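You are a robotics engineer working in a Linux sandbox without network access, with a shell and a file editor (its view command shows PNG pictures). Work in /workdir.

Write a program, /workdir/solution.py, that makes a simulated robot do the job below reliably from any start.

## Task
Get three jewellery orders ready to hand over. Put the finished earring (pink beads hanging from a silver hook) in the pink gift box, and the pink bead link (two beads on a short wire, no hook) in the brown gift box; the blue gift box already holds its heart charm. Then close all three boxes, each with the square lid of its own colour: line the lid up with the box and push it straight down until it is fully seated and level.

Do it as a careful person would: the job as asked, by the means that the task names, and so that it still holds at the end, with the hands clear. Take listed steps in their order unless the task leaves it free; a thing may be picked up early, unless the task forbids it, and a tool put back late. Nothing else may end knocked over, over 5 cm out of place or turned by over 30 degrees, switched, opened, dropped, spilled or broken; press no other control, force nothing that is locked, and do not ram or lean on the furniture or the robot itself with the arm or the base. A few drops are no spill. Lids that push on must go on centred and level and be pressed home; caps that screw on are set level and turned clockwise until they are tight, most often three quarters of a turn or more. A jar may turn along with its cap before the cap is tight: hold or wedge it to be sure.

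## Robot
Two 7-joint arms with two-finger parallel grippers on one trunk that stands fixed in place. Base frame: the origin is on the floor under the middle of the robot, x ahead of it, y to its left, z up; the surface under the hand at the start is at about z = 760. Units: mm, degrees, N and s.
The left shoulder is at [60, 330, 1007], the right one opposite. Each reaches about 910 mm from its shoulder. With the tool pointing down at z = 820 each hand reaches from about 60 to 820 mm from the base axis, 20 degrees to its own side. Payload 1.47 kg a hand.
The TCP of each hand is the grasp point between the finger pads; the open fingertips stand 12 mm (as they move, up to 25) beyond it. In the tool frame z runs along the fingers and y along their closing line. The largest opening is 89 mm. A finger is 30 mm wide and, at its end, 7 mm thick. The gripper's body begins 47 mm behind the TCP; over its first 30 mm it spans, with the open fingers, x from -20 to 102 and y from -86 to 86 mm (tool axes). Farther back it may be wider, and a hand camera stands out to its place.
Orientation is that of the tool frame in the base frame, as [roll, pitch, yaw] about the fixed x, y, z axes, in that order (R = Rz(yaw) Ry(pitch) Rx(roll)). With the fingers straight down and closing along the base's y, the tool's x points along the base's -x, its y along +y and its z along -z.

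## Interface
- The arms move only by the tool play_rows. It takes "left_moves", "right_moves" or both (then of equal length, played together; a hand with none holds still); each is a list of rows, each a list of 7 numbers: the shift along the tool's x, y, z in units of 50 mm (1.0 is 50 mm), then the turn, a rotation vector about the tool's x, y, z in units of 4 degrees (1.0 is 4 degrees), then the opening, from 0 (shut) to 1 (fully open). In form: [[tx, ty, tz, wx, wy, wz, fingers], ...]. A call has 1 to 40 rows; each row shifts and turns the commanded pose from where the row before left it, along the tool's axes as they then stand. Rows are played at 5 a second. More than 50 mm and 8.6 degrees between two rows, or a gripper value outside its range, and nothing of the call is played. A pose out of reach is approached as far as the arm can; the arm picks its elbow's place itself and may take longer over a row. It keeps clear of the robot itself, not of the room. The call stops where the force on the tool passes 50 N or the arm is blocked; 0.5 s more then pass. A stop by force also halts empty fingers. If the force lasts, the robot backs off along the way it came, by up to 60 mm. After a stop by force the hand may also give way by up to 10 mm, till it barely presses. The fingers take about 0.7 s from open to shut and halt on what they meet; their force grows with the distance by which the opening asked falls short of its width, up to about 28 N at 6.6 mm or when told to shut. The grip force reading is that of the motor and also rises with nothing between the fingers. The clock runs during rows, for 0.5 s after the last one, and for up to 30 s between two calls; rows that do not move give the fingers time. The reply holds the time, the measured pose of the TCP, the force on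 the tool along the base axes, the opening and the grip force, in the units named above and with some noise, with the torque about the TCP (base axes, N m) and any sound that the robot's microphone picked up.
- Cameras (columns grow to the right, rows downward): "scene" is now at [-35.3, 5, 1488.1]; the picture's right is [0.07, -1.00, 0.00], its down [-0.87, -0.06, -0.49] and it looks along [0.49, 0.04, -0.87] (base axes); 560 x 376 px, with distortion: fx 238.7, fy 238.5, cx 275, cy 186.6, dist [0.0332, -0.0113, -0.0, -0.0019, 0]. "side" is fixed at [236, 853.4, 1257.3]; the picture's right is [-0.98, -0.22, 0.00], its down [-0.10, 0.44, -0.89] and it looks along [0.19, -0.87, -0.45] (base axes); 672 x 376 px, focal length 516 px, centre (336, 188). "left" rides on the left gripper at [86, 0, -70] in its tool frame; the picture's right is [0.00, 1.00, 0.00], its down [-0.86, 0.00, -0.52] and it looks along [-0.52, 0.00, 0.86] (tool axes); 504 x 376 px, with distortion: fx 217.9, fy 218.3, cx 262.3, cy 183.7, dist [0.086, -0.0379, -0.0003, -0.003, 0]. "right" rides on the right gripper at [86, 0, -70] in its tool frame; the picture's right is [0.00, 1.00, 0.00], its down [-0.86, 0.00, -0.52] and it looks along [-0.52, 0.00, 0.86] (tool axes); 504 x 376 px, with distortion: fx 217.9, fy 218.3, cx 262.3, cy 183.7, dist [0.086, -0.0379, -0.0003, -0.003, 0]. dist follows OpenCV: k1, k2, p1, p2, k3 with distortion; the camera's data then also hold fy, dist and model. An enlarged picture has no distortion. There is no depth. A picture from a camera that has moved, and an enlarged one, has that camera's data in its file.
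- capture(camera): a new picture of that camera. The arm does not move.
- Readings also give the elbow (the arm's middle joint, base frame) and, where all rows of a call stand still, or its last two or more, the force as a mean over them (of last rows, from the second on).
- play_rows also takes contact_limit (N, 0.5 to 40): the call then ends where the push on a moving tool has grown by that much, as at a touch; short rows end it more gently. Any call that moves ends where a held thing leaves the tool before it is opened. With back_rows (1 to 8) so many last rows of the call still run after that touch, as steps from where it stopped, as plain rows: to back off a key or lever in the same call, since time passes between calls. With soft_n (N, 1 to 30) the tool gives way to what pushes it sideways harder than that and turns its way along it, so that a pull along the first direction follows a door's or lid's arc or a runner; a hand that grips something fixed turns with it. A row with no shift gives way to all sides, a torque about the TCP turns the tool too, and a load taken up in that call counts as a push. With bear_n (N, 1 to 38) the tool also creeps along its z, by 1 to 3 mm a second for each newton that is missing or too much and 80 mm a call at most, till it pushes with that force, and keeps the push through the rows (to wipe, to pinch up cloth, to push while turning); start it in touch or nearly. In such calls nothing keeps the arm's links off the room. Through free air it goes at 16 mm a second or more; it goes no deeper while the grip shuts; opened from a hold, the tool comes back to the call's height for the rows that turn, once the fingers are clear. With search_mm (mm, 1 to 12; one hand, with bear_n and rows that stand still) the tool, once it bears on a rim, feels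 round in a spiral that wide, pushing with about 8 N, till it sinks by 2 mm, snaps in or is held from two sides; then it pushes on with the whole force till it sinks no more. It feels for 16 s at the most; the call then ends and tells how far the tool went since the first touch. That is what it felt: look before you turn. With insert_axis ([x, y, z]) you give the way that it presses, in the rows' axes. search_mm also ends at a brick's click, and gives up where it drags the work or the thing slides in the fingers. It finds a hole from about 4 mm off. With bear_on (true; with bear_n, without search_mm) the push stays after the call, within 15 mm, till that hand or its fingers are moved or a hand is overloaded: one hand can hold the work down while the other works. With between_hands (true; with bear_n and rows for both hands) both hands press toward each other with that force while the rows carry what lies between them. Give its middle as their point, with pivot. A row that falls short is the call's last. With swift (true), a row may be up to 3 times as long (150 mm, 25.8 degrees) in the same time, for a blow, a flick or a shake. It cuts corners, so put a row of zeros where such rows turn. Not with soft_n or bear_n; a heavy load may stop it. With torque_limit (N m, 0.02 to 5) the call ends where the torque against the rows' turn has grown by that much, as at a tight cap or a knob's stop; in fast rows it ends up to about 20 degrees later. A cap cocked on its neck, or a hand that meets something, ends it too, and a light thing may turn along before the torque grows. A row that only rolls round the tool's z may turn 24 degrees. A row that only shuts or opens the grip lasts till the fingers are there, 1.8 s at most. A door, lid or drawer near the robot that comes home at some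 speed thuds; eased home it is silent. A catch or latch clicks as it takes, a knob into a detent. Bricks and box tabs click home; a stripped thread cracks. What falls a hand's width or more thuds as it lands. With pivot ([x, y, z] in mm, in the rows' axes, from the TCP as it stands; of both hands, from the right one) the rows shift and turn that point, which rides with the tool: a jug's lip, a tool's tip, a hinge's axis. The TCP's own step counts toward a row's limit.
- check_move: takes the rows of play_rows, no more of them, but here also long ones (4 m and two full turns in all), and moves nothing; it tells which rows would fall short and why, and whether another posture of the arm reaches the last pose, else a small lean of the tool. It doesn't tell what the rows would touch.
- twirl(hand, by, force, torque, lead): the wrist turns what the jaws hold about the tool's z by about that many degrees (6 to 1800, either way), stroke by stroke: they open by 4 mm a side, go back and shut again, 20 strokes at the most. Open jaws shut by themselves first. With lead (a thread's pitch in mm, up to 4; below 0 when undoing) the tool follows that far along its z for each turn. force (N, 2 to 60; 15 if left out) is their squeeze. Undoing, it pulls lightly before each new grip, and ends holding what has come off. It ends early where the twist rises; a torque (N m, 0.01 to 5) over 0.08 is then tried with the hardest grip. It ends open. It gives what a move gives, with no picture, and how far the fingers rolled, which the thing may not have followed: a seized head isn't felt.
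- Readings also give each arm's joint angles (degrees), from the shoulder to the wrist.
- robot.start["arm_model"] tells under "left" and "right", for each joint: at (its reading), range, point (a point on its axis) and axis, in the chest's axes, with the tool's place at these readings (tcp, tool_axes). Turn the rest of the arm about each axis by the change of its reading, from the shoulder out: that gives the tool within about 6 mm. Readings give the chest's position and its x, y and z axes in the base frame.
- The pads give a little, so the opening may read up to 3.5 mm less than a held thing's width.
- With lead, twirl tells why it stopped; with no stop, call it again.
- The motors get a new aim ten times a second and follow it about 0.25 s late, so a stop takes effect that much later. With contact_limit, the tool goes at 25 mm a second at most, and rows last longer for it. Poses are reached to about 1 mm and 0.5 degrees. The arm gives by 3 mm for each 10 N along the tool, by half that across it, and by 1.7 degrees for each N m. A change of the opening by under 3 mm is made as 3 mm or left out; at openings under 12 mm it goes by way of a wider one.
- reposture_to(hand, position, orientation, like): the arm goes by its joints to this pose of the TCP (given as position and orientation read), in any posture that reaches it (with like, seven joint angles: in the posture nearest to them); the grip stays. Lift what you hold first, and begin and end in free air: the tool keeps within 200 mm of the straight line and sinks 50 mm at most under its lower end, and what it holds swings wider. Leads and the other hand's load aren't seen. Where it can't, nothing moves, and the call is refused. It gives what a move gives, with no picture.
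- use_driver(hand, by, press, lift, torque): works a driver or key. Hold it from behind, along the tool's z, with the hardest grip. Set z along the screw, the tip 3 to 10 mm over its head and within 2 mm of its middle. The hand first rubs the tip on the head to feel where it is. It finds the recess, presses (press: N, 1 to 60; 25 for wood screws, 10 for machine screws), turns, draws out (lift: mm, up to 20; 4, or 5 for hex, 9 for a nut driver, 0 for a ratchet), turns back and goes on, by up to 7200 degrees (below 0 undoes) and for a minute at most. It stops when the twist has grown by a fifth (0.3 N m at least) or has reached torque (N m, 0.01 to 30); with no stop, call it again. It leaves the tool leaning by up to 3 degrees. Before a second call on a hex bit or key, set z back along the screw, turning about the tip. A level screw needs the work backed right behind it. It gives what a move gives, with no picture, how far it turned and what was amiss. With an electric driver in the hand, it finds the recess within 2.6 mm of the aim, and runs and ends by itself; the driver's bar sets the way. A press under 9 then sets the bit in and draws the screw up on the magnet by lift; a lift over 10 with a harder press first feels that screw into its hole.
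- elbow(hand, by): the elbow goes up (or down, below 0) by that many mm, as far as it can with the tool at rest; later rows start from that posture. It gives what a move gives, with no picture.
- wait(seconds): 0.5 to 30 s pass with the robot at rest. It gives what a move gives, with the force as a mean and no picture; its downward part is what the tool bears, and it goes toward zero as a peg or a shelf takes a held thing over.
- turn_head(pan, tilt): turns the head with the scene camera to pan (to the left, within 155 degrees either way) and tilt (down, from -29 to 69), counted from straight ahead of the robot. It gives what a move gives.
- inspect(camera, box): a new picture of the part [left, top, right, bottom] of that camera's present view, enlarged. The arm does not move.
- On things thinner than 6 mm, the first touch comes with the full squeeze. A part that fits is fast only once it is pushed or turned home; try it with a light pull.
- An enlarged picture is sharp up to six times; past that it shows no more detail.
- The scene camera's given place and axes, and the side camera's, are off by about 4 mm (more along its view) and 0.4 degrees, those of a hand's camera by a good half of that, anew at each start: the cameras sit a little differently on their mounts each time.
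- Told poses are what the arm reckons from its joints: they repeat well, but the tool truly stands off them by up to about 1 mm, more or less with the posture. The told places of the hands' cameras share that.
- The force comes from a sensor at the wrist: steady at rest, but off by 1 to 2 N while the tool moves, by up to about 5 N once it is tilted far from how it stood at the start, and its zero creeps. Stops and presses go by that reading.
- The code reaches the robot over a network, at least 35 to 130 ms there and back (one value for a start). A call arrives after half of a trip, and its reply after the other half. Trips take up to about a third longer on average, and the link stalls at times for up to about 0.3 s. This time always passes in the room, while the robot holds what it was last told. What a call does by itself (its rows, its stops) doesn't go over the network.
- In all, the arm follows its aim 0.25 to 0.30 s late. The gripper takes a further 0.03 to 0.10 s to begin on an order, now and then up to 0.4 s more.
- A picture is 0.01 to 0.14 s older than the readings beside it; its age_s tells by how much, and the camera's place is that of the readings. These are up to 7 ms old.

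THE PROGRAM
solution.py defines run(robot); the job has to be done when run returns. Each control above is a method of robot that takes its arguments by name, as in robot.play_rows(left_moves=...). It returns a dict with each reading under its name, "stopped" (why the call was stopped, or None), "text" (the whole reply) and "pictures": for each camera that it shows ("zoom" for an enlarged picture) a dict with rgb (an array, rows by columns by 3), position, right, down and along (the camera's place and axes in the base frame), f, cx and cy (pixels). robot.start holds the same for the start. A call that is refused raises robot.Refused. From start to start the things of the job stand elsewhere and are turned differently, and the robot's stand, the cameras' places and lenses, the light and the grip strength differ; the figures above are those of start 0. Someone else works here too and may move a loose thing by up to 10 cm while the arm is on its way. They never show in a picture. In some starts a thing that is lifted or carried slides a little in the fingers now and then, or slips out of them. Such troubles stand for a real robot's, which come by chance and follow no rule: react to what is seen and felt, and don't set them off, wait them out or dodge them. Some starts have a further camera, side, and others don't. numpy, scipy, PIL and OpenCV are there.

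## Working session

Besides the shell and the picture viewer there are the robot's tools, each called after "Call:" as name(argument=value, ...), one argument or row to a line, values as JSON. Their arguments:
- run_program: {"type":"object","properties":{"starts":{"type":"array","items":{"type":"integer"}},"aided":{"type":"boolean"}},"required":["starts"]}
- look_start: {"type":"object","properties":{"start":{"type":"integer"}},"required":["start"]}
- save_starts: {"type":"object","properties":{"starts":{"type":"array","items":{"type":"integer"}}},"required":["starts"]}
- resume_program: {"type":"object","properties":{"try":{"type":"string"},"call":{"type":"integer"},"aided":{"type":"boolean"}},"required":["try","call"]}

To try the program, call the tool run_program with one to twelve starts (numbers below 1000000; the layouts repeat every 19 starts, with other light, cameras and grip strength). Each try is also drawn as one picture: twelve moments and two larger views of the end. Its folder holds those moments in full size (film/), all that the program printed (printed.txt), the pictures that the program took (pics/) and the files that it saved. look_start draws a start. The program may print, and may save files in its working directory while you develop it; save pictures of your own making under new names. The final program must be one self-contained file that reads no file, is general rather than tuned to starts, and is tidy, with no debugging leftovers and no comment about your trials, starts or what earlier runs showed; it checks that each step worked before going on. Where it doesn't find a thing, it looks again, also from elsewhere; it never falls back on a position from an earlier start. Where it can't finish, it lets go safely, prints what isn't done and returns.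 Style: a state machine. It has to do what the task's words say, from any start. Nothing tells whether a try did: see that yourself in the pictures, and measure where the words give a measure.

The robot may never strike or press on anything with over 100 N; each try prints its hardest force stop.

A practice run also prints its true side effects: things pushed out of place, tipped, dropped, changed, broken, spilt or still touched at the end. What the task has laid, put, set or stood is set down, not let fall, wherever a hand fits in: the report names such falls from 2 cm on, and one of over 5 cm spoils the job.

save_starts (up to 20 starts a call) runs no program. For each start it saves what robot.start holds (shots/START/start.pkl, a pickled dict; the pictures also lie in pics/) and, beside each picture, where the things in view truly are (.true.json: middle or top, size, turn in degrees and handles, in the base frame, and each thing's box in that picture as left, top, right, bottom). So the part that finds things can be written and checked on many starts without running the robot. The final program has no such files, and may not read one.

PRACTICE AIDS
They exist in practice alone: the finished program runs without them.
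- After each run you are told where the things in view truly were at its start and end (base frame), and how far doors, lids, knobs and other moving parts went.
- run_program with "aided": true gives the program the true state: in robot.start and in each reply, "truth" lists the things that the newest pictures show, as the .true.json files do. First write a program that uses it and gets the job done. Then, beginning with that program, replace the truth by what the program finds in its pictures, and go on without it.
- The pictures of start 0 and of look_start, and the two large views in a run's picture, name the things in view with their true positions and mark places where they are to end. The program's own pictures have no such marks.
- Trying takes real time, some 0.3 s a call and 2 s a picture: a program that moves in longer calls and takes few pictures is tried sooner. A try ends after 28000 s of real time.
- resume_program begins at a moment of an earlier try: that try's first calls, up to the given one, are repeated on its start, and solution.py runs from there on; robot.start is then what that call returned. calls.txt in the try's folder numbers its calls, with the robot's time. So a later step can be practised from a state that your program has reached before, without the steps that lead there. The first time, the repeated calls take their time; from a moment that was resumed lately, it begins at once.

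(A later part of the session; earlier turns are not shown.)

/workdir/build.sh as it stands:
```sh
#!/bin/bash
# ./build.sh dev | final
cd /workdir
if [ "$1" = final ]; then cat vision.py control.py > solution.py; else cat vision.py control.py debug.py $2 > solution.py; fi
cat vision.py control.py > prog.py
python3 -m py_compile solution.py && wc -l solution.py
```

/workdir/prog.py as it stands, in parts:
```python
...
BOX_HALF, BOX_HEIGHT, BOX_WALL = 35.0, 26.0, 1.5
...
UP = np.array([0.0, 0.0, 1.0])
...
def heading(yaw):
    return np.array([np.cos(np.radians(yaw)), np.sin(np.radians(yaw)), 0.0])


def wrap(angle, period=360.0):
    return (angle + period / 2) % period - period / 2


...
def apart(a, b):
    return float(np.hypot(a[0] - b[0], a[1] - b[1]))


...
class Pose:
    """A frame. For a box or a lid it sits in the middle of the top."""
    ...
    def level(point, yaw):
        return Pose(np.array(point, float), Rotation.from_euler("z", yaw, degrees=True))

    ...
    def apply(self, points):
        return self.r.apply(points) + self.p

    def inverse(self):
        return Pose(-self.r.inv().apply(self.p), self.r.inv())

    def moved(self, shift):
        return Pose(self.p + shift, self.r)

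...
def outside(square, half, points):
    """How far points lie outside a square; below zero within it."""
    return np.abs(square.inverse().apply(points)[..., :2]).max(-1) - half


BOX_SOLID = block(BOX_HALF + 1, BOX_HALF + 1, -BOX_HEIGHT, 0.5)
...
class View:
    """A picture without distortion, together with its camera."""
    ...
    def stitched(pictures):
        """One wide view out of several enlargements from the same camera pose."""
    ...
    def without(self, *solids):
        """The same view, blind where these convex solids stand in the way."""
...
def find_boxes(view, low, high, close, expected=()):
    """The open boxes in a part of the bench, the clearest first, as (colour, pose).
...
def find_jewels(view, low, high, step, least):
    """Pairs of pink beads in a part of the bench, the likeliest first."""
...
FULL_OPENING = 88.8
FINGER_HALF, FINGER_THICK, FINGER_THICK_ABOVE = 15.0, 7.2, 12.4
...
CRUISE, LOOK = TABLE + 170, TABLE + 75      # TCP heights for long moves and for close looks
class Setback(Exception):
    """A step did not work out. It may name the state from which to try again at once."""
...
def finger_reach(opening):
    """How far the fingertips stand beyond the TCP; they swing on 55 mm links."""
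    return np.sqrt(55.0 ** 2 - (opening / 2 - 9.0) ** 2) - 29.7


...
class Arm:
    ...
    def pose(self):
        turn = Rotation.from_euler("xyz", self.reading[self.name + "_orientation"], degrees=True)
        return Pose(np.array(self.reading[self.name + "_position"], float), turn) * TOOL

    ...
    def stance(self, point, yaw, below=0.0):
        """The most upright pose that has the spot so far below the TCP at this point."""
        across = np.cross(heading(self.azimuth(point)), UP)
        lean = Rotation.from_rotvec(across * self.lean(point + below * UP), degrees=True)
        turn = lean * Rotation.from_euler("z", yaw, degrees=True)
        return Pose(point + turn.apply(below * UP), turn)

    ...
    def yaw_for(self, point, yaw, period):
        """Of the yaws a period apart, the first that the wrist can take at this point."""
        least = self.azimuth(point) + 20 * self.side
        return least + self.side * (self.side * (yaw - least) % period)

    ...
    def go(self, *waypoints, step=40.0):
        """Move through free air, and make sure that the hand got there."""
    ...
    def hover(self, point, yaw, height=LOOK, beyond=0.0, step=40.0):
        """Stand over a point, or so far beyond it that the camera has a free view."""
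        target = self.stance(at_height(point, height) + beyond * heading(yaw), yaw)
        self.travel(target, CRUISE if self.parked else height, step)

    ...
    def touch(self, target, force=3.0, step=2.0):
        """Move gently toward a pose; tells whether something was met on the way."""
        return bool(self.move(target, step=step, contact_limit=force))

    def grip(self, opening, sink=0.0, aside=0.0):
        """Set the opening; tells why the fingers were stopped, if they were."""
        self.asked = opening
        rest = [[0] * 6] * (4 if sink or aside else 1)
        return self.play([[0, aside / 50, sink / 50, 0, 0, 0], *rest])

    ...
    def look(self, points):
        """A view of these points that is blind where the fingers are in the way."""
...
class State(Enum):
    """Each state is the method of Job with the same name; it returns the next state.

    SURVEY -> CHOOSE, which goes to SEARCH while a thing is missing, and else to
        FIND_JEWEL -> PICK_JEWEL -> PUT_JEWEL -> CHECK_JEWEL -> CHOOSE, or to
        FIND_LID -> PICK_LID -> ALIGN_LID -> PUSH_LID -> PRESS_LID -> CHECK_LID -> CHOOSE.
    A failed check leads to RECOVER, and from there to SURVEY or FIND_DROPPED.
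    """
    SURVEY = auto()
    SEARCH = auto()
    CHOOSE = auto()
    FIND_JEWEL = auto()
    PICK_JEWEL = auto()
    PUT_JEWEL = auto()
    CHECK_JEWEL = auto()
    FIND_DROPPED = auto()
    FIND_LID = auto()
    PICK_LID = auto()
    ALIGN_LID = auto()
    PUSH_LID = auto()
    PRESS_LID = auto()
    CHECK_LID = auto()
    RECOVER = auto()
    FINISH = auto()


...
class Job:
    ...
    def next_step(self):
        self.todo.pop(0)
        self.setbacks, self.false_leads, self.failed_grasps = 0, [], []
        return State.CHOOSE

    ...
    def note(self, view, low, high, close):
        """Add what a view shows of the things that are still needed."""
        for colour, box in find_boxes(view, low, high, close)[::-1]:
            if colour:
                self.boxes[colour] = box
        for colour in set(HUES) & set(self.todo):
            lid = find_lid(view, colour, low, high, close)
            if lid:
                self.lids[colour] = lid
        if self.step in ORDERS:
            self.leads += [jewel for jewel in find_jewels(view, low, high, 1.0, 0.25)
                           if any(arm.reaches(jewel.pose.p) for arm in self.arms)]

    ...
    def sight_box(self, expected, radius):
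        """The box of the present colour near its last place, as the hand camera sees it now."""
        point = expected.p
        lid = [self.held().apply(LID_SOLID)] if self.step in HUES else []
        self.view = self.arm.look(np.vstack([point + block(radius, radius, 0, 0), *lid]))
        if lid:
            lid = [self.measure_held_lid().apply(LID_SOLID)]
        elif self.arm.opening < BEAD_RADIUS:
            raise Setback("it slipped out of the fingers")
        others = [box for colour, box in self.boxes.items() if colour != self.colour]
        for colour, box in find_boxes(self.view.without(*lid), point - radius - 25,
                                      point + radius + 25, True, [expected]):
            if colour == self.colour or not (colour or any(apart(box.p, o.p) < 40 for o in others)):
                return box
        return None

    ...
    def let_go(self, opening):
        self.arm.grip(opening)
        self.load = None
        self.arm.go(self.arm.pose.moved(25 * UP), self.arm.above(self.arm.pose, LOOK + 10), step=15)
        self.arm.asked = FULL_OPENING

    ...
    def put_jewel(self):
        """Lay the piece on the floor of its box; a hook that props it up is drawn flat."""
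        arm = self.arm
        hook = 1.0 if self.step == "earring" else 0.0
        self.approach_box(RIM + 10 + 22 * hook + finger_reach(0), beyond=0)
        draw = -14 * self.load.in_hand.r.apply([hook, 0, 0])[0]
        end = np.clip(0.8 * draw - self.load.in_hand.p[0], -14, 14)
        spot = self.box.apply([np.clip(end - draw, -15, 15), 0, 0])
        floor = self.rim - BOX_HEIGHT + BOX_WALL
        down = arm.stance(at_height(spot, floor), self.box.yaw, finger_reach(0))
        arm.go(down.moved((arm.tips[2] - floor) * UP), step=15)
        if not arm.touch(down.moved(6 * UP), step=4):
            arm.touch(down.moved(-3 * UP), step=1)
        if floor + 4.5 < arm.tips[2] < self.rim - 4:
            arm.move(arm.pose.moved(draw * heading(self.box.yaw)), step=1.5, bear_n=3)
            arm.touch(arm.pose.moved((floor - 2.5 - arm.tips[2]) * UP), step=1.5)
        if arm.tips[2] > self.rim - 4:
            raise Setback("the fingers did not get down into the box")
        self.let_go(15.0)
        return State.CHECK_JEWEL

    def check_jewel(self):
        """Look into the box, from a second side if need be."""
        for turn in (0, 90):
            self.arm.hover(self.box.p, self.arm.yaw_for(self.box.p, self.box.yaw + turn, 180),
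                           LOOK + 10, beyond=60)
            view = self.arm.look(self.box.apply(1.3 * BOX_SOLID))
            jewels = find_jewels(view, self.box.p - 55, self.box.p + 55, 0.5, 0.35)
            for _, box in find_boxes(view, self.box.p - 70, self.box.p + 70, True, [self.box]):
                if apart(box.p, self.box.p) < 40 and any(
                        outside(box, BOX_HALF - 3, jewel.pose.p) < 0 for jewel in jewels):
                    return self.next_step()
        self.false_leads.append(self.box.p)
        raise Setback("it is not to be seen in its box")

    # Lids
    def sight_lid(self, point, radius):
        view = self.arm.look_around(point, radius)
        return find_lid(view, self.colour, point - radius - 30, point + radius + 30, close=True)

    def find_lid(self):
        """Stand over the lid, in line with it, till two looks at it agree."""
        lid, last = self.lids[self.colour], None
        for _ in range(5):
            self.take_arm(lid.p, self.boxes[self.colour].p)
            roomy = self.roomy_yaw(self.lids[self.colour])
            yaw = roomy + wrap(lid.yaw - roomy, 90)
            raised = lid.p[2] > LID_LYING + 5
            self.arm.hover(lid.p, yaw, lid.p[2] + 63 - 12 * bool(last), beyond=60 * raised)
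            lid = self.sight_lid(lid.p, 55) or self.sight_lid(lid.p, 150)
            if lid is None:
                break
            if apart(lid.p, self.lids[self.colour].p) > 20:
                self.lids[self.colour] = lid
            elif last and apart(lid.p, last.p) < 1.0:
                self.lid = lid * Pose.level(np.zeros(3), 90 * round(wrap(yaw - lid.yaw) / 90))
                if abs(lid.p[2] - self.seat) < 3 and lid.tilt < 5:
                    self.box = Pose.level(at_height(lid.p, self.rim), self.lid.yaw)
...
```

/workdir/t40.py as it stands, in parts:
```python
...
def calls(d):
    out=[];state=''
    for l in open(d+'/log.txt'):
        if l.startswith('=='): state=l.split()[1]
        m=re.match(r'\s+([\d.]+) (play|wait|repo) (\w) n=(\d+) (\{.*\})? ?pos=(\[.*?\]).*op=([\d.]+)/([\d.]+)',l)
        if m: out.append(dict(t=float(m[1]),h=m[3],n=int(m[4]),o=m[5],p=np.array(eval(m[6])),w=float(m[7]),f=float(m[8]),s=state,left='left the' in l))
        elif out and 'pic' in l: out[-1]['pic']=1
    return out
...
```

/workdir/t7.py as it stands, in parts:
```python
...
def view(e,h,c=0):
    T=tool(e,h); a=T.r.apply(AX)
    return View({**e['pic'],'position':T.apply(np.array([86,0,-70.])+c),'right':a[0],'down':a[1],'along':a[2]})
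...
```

```bash
cd /workdir && diff <(sed -n '/def pick_lid/,/def measure_held_lid/p' runs/042_start150/solution.py) <(sed -n '/def pick_lid/,/def measure_held_lid/p' control.py); for n in 181 185; do python - <<EOF
L=[l.split() for l in open('runs/051_start$n/calls.txt')]
idx=[i for i,l in enumerate(L) if l[3]=='turn_head']
for i in idx[1:3 if $n==185 else 2]:
    print($n,' '.join(f"{l[0]}:{l[3][:4]}:{float(l[1])-float(L[k-1][1]):.1f}" for k,l in list(enumerate(L))[i-16:i]))
EOF
done; grep -h -A9 "== pick_lid" runs/04[12]_start*/log.txt | grep " play . n=[34]  " | sed -E 's/.*op=([0-9.]+)\/([0-9.]+).*/\2/' | sort -n | uniq -c | awk '{printf "%s:%s ",$2,$1}'
```

```text
2,5c2,11
<         arm = self.arm
<         grasp = self.lid if self.lid.tilt > 2 else Pose.level(self.lid.p, self.lid.yaw)
<         down = grasp * Pose.level((finger_reach(2 * LID_HALF) + 2.5 - LID_HEIGHT) * UP, 0)
<         lift = down.r.apply(UP)
---
>         """Take the lid by its sides, the hand pitched if the lid or its box lies far off."""
>         arm, box = self.arm, self.boxes[self.colour]
>         pitch = arm.pitch_for(self.lid.p, self.lid.yaw)
>         if arm.reaches(box.p, EASY_LEAN):
>             pitch = max(pitch, arm.pitch_for(box.p, self.roomy_yaw(box)), key=abs)
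>         top = self.lid if self.lid.tilt > 2 else Pose.level(self.lid.p, self.lid.yaw)
>         depth = LID_HEIGHT - 2.5 - 0.7 * FINGER_HALF * abs(np.sin(np.radians(pitch)))
>         down = (top * Pose(-depth * UP, Rotation.from_euler("y", pitch, degrees=True))
>                 * Pose.level(finger_reach(2 * LID_HALF) * UP, 0))
>         lift = top.r.apply(UP)
181 128:play:0.8 129:insp:0.1 130:play:1.3 131:play:1.0 132:play:1.6 133:play:1.6 134:play:1.2 135:play:1.2 136:play:2.5 137:play:2.2 138:play:2.8 139:play:1.1 140:play:1.2 141:play:1.4 142:play:1.2 143:repo:1.0
185 66:play:1.1 67:insp:0.1 68:play:1.2 69:play:0.8 70:play:1.6 71:play:1.6 72:play:1.2 73:play:1.2 74:play:1.6 75:play:2.4 76:play:2.8 77:play:1.2 78:play:1.2 79:play:1.7 80:play:1.4 81:repo:1.5
185 161:play:0.9 162:insp:0.1 163:play:1.3 164:play:0.8 165:play:1.6 166:play:1.6 167:play:1.1 168:play:1.3 169:play:2.6 170:play:2.4 171:play:2.8 172:play:1.8 173:play:1.2 174:play:1.4 175:play:1.2 176:repo:1.7
1.8:3 2.0:2 2.2:2 2.3:5 2.4:3 2.5:6 2.6:8 2.7:1 2.8:6 2.9:7 3.0:7 3.1:6 3.2:9 3.3:1 3.4:4 3.5:1 3.7:1 3.8:1 
```

```bash
cd /workdir && cat > solution.py <<'EOF'
def run(robot):
    s = robot.start
    print(s["clock"], s.get("stopped"), s["left_position"], s["left_orientation"], s["left_force"], s["left_opening"], s["left_grasp_force"])
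EOF
```

```text
(no output)
```

Call:
resume_program(
  try="051_start181",
  call=135,
)

```text
start 181: the program ran to its end; ended at 187 s after 0 calls; force stops 0; side effects: gift lid is still touched; picture: runs/052_start181/film.png
truly, at the start (base frame, mm): bead link middle [731.0, 121.0, 763.0], turned -135.0 degrees; gift box middle [484.0, -112.0, 773.0], turned -79.0 degrees; gift box middle [376.0, 160.0, 773.0], turned -160.0 degrees; gift box lid middle [521.0, -258.0, 766.0], turned 85.0 degrees; gift box lid middle [446.0, 44.0, 766.0], turned -121.0 degrees; gift box lid middle [362.0, 341.0, 766.0], turned 118.0 degrees; gift box middle [480.0, 160.0, 773.0], turned -90.0 degrees; heart charm middle [489.0, 160.0, 762.0], turned -90.0 degrees; sorting dish middle [650.0, -150.0, 772.0], turned -90.0 degrees; round-nose pliers handle middle [582.0, -5.0, 766.0], turned to -0.0 degrees (shut 0.0, open 15.0); round-nose pliers middle [607.0, -2.0, 766.0], turned -90.0 degrees; brass bangle middle [670.0, -320.0, 762.0], turned -90.0 degrees; steel bangle middle [700.0, -235.0, 762.0], turned -90.0 degrees; sponge middle [630.0, -430.0, 776.0]
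truly, at the end (base frame, mm): bead link middle [485.0, -113.0, 765.0], turned 100.0 degrees; gift box middle [485.0, -112.0, 773.0], turned -78.0 degrees; gift box middle [376.0, 160.0, 773.0], turned -161.0 degrees; gift box lid middle [376.0, 160.0, 781.0], turned -161.0 degrees; gift box lid middle [485.0, -112.0, 781.0], turned -168.0 degrees; gift box lid middle [362.0, 341.0, 781.0], turned 118.0 degrees; gift box middle [480.0, 160.0, 773.0], turned -90.0 degrees; heart charm middle [489.0, 160.0, 762.0], turned -90.0 degrees; sorting dish middle [630.0, 430.0, 772.0], turned -90.0 degrees; kitchen scale tare button middle [574.0, 665.0, 779.0], slid to -0.0 (shut 0.0, open 2.0); sorting dish middle [710.0, 520.0, 772.0], turned -90.0 degrees; round-nose pliers handle middle [582.0, -5.0, 766.0], turned to -0.0 degrees (shut 0.0, open 15.0); round-nose pliers middle [607.0, -2.0, 766.0], turned -90.0 degrees; sponge middle [630.0, -430.0, 776.0]; water jug middle [680.0, -575.0, 832.0], turned -70.0 degrees
truly, parts that move: round-nose pliers handle turns from 0 (shut) to 15 (open) degrees: -0 at the start, -0 to -0 on the way, -0 at the end; kitchen scale tare button slides from 0 (shut) to 2 (open) mm: -0 at the start, -0 to -0 on the way, -0 at the end; cleaner time key slides from 0 (shut) to 2 (open) mm: -0 at the start, -0 to -0 on the way, -0 at the end; cleaner start key slides from 0 (shut) to 2 (open) mm: -0 at the start, -0 to -0 on the way, -0 at the end; flat-nose pliers handle turns from 0 (shut) to 24 (open) degrees: -0 at the start, -0 to -0 on the way, -0 at the end
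187.2 None [362.8, 341.7, 795.1] [-179.8, 0.3, -152.2] [-0.1, 0.4, -0.4] 74.0 2.7
```

```bash
cd /workdir && cp control.py control_old9.py && python - <<'EOF'
s=open('control.py').read()
def rep(old,new):
    global s
    assert s.count(old)==1,old
    s=s.replace(old,new)
rep('''        for colour, box in find_boxes(view, low, high, close)[::-1]:
            if colour:
                self.boxes[colour] = box
''','''        closed = [box.apply(1.1 * BOX_SOLID) for colour, box in self.boxes.items()
                  if colour not in self.todo]
        for colour, box in find_boxes(view.without(*closed), low, high, close)[::-1]:
            if colour in self.todo:
                self.boxes[colour] = box
''')
rep('''            if colour == self.colour or not (colour or any(apart(box.p, o.p) < 40 for o in others)):
                return box
''','''            another = colour in self.todo or any(apart(box.p, other.p) < 40 for other in others)
            if colour == self.colour or not another:
                return box
''')
rep('''        FIND_JEWEL -> PICK_JEWEL -> PUT_JEWEL -> CHECK_JEWEL -> CHOOSE, or to
''','''        FIND_JEWEL -> PICK_JEWEL -> PUT_JEWEL -> RESTORE_BOX -> CHECK_JEWEL -> CHOOSE, or to
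''')
rep('''    PUT_JEWEL = auto()
''','''    PUT_JEWEL = auto()
    RESTORE_BOX = auto()
''')
a=s.index('''        self.let_go(15.0)
        return State.CHECK_JEWEL''')
b=s.index('''        self.false_leads.append(self.box.p)
        raise Setback("it is not to be seen in its box")''')
s=s[:a]+'''        self.let_go(15.0)
        return State.RESTORE_BOX

    def look_into_box(self, turn=0):
        """The box as it stands now, seen from right above; None if it is not there."""
        point, yaw = self.box.p, self.arm.yaw_for(self.box.p, self.box.yaw + turn, 180)
        self.arm.hover(point, yaw, LOOK + 10, beyond=60)
        self.view = self.arm.look(self.box.apply(1.3 * BOX_SOLID))
        for _, box in find_boxes(self.view, point - 70, point + 70, True, [self.box]):
            if apart(box.p, point) < 40:
                return Pose.level(box.p, yaw + wrap(box.yaw - yaw, 90))
        return None

    def restore_box(self):
        """A box that the hook has dragged is slid back by its inner wall: the lids need room."""
        arm = self.arm
        for _ in range(2):
            box = self.look_into_box()
            back = box.inverse().apply(self.box.p)[0] if box else 0.0
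            if abs(back) < 4:
                break
            way = np.sign(back) * heading(box.yaw)
            down = arm.stance(box.p - 8 * UP, box.yaw, finger_reach(30))
            arm.grip(30.0)
            arm.go(down.moved(20 * UP))
            if not arm.touch(down, step=5):
                arm.touch(down.moved((BOX_HALF - BOX_WALL - FINGER_HALF + abs(back)) * way), step=4)
            arm.go(arm.pose.moved(-5 * way), down.moved(30 * UP), step=10)
            arm.asked = FULL_OPENING
        return State.CHECK_JEWEL

    def check_jewel(self):
        """Look into the box, from a second side if need be."""
        for turn in (0, 90):
            box = self.look_into_box(turn)
            if box and any(outside(box, BOX_HALF - 3, jewel.pose.p) < 0
                           for jewel in find_jewels(self.view, box.p - 55, box.p + 55, 0.5, 0.35)):
                return self.next_step()
'''+s[b:]
open('control.py','w').write(s)
EOF
./build.sh final; awk 'length>100' solution.py; cat inj.py; cat ev.py; cat > t54.py <<'EOF'
# replay the surveys of a run through Job.note with the right todo
import sys,glob,json,numpy as np,cv2
import prog as P
from types import SimpleNamespace
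def load(f):
    d=json.load(open(f)); d['rgb']=cv2.imread(f[:-5]+'.png')[...,::-1]; return d
for n,todos in (('181',[0,4,4]),('185',[0,2,4]),('188',[0,2,4])):
    ds=[load(f) for f in sorted(glob.glob(f'runs/051_start{n}/pics/*_zoom.json'))]
    idx=[i for i,d in enumerate(ds) if d['position'][2]>1300]
    job=object.__new__(P.Job); job.boxes={}; job.arms=[]
    for k,t in enumerate(todos):
        job.todo=[*P.ORDERS,*P.HUES][t:]; job.lids={}; job.leads=[]
        for c in job.todo: job.boxes.pop(c,None)
        job.note(P.View.stitched([ds[i] for i in idx[6*k:6*k+6]]),*P.BENCH,False)
        print(n,job.todo[0],{c:b.p[:2].round().tolist() for c,b in job.boxes.items()})
EOF
python t54.py
```

```text
1420 solution.py

# ---- practice only: let go once in each step
import random
TRIES = 6
_J = {}
_hover = Arm.hover
def _drop(arm):
    was = arm.asked
    arm.grip(was + (12 if was < 20 else 6)); arm.play([[0] * 6] * 2); arm.grip(was)
    dbg("!! INJECT", _J["job"].step, _J["mode"], _fmt(arm.pose))
    raise Setback("*")
def _hover2(self, point, yaw, height=LOOK, beyond=0.0, step=40.0):
    job = _J["job"]
    if sys._getframe(1).f_code.co_name == "approach_box" and job.step not in _J and job.step in _J["steps"]:
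        _J[job.step] = 1
        u = _J["rng"].random(); _J["mode"] = "mid" if u < 0.45 else "hover"
        if u < 0.45:
            f = _J["rng"].uniform(0.15, 0.95)
            p = self.pose.p + f * (point + beyond * heading(yaw) - self.pose.p)
            y0 = self.coordinates(self.pose)[5]
            _hover(self, p, y0 + f * wrap(yaw - y0), height, 0, step)
        else:
            _hover(self, point, yaw, height, beyond, step)
        _drop(self)
    _hover(self, point, yaw, height, beyond, step)
Arm.hover = _hover2
_as = Job.after_setback
def _after(self, trouble):
    import io, contextlib
    with contextlib.redirect_stdout(io.StringIO()):
        return _as(self, trouble)
Job.after_setback = _after
def run(robot):
    job = _J["job"] = Job(Logged(robot))
    _J["rng"] = random.Random(str(robot.start["left_position"])); _J["steps"] = STEPS
    job.todo = list(STEPS)
    try:
        job.run()
    finally:
        pickle.dump(_PICS, open("pics.pkl", "wb"))
import sys,glob,re,numpy as np
# ev.py RUNS : moved things, slides, catches
for r in sys.argv[1].split(','):
  for f in sorted(glob.glob(f'runs/{r}_start*/log.txt')):
    L=open(f).read().split('\n'); ev=[]; st=''; last=None; hist=[]
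    for i,l in enumerate(L):
        if l.startswith('=='): st=l[3:]; last=None
        m=re.search(r'(sight_lid find_lid|sight_box) (\d+) (None|\((\S+) (\S+))',l)
        if m:
            if m.group(3)=='None': ev.append(st+' none'+m.group(2))
            else:
                p=np.array([float(m.group(4)),float(m.group(5))])
                if last is not None and np.linalg.norm(p-last)>3: ev.append(st+' jump%.0f'%np.linalg.norm(p-last))
                last=p
        if 'left the tool' in l and '!!' not in l: ev.append(st+' LEFT op='+re.search(r'op=(\S+)',l).group(1))
        if 'caught on the rim' in l or 'slid in' in l:
            sh=[x for x in L[i-4:i] if 'SHIFT' in x]; se=[x for x in L[i-12:i] if 'SETTLE' in x]
            ev.append(st+' '+l[11:].split()[2]+' '+(re.sub(r'\s+',' ',sh[-1]) if sh else 'force')+(' settle '+se[-1].split('] [')[1].split(']')[0] if se else ''))
        m=re.search(r'in_hand \((\S+) (\S+) (\S+) \| (\S+) (\S+) (\S+)\)',l)
        if m and 'align' in st and (abs(float(m.group(1)))>2 or abs(float(m.group(5)))>3): ev.append(st+' '+m.group(0))
    if ev: print(f.split('/')[1],'; '.join(ev).replace("'",""))
181 earring {'brown': [483.0, -110.0], 'blue': [480.0, 160.0], 'pink': [377.0, 161.0]}
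181 blue {'brown': [483.0, -110.0], 'pink': [377.0, 161.0], 'blue': [481.0, 160.0]}
181 blue {'brown': [483.0, -110.0], 'pink': [377.0, 161.0], 'blue': [481.0, 160.0]}
185 earring {'blue': [486.0, 113.0], 'brown': [423.0, -68.0], 'pink': [381.0, 100.0]}
185 pink {'blue': [486.0, 113.0], 'brown': [423.0, -67.0], 'pink': [384.0, 100.0]}
185 blue {'brown': [423.0, -67.0], 'pink': [384.0, 100.0], 'blue': [486.0, 113.0]}
188 earring {'blue': [488.0, 115.0], 'brown': [383.0, -18.0], 'pink': [392.0, 111.0]}
188 pink {'blue': [489.0, 115.0], 'brown': [383.0, -17.0], 'pink': [405.0, 115.0]}
188 blue {'brown': [383.0, -17.0], 'pink': [405.0, 115.0], 'blue': [490.0, 116.0]}
```

```bash
cd /workdir && ls && cat build.sh && wc -l solution.py vision.py control.py
```

```text
__pycache__
base.py
build.sh
cj.py
control.py
control_old1.py
control_old2.py
control_old3.py
control_old4.py
control_old5.py
control_old6.py
control_old7.py
control_old8.py
control_old9.py
data.py
debug.py
e.py
ev.py
exp1.py
exp10.py
exp11.py
exp12.py
exp13.py
exp14.py
exp15.py
exp16.py
exp17.py
exp18.py
exp19.py
exp2.py
exp3.py
exp4.py
exp5.py
exp6.py
exp7.py
exp8.py
exp9.py
exp_head.py
fc.py
fc2.py
final_045.py
final_049.py
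inj.py
jewel_truth.pkl
jewel_views.pkl
layouts.pkl
lg.py
lp.py
mont.py
pics
pics.py
prog.py
runs
shots
solution.py
st.py
start0
t10.py
t11.py
t12.py
t13.py
t14.py
t15.py
t16.py
t17.py
t18.py
t19.py
t2.py
t20.py
t21.py
t22.py
t23.py
t24.py
t25.py
t26.py
t27.py
t28.py
t29.py
t3.py
t30.py
t31.py
t32.py
t33.py
t34.py
t35.py
t36.py
t37.py
t38.py
t39.py
t4.py
t40.py
t41.py
t42.py
t43.py
t44.py
t45.py
t46.py
t47.py
t48.py
t49.py
t5.py
t50.py
t51.py
t52.py
t53.py
t54.py
t6.py
t7.py
t8.py
t9.py
t_survey.py
tools_truth.py
view
vision.py
vision_old2.py
vision_old3.py
vision_old4.py
vision_old5.py
vision_old6.py
#!/bin/bash
# ./build.sh dev | final
cd /workdir
if [ "$1" = final ]; then cat vision.py control.py > solution.py; else cat vision.py control.py debug.py $2 > solution.py; fi
cat vision.py control.py > prog.py
python3 -m py_compile solution.py && wc -l solution.py
  1420 solution.py
   540 vision.py
   880 control.py
  2840 total
```

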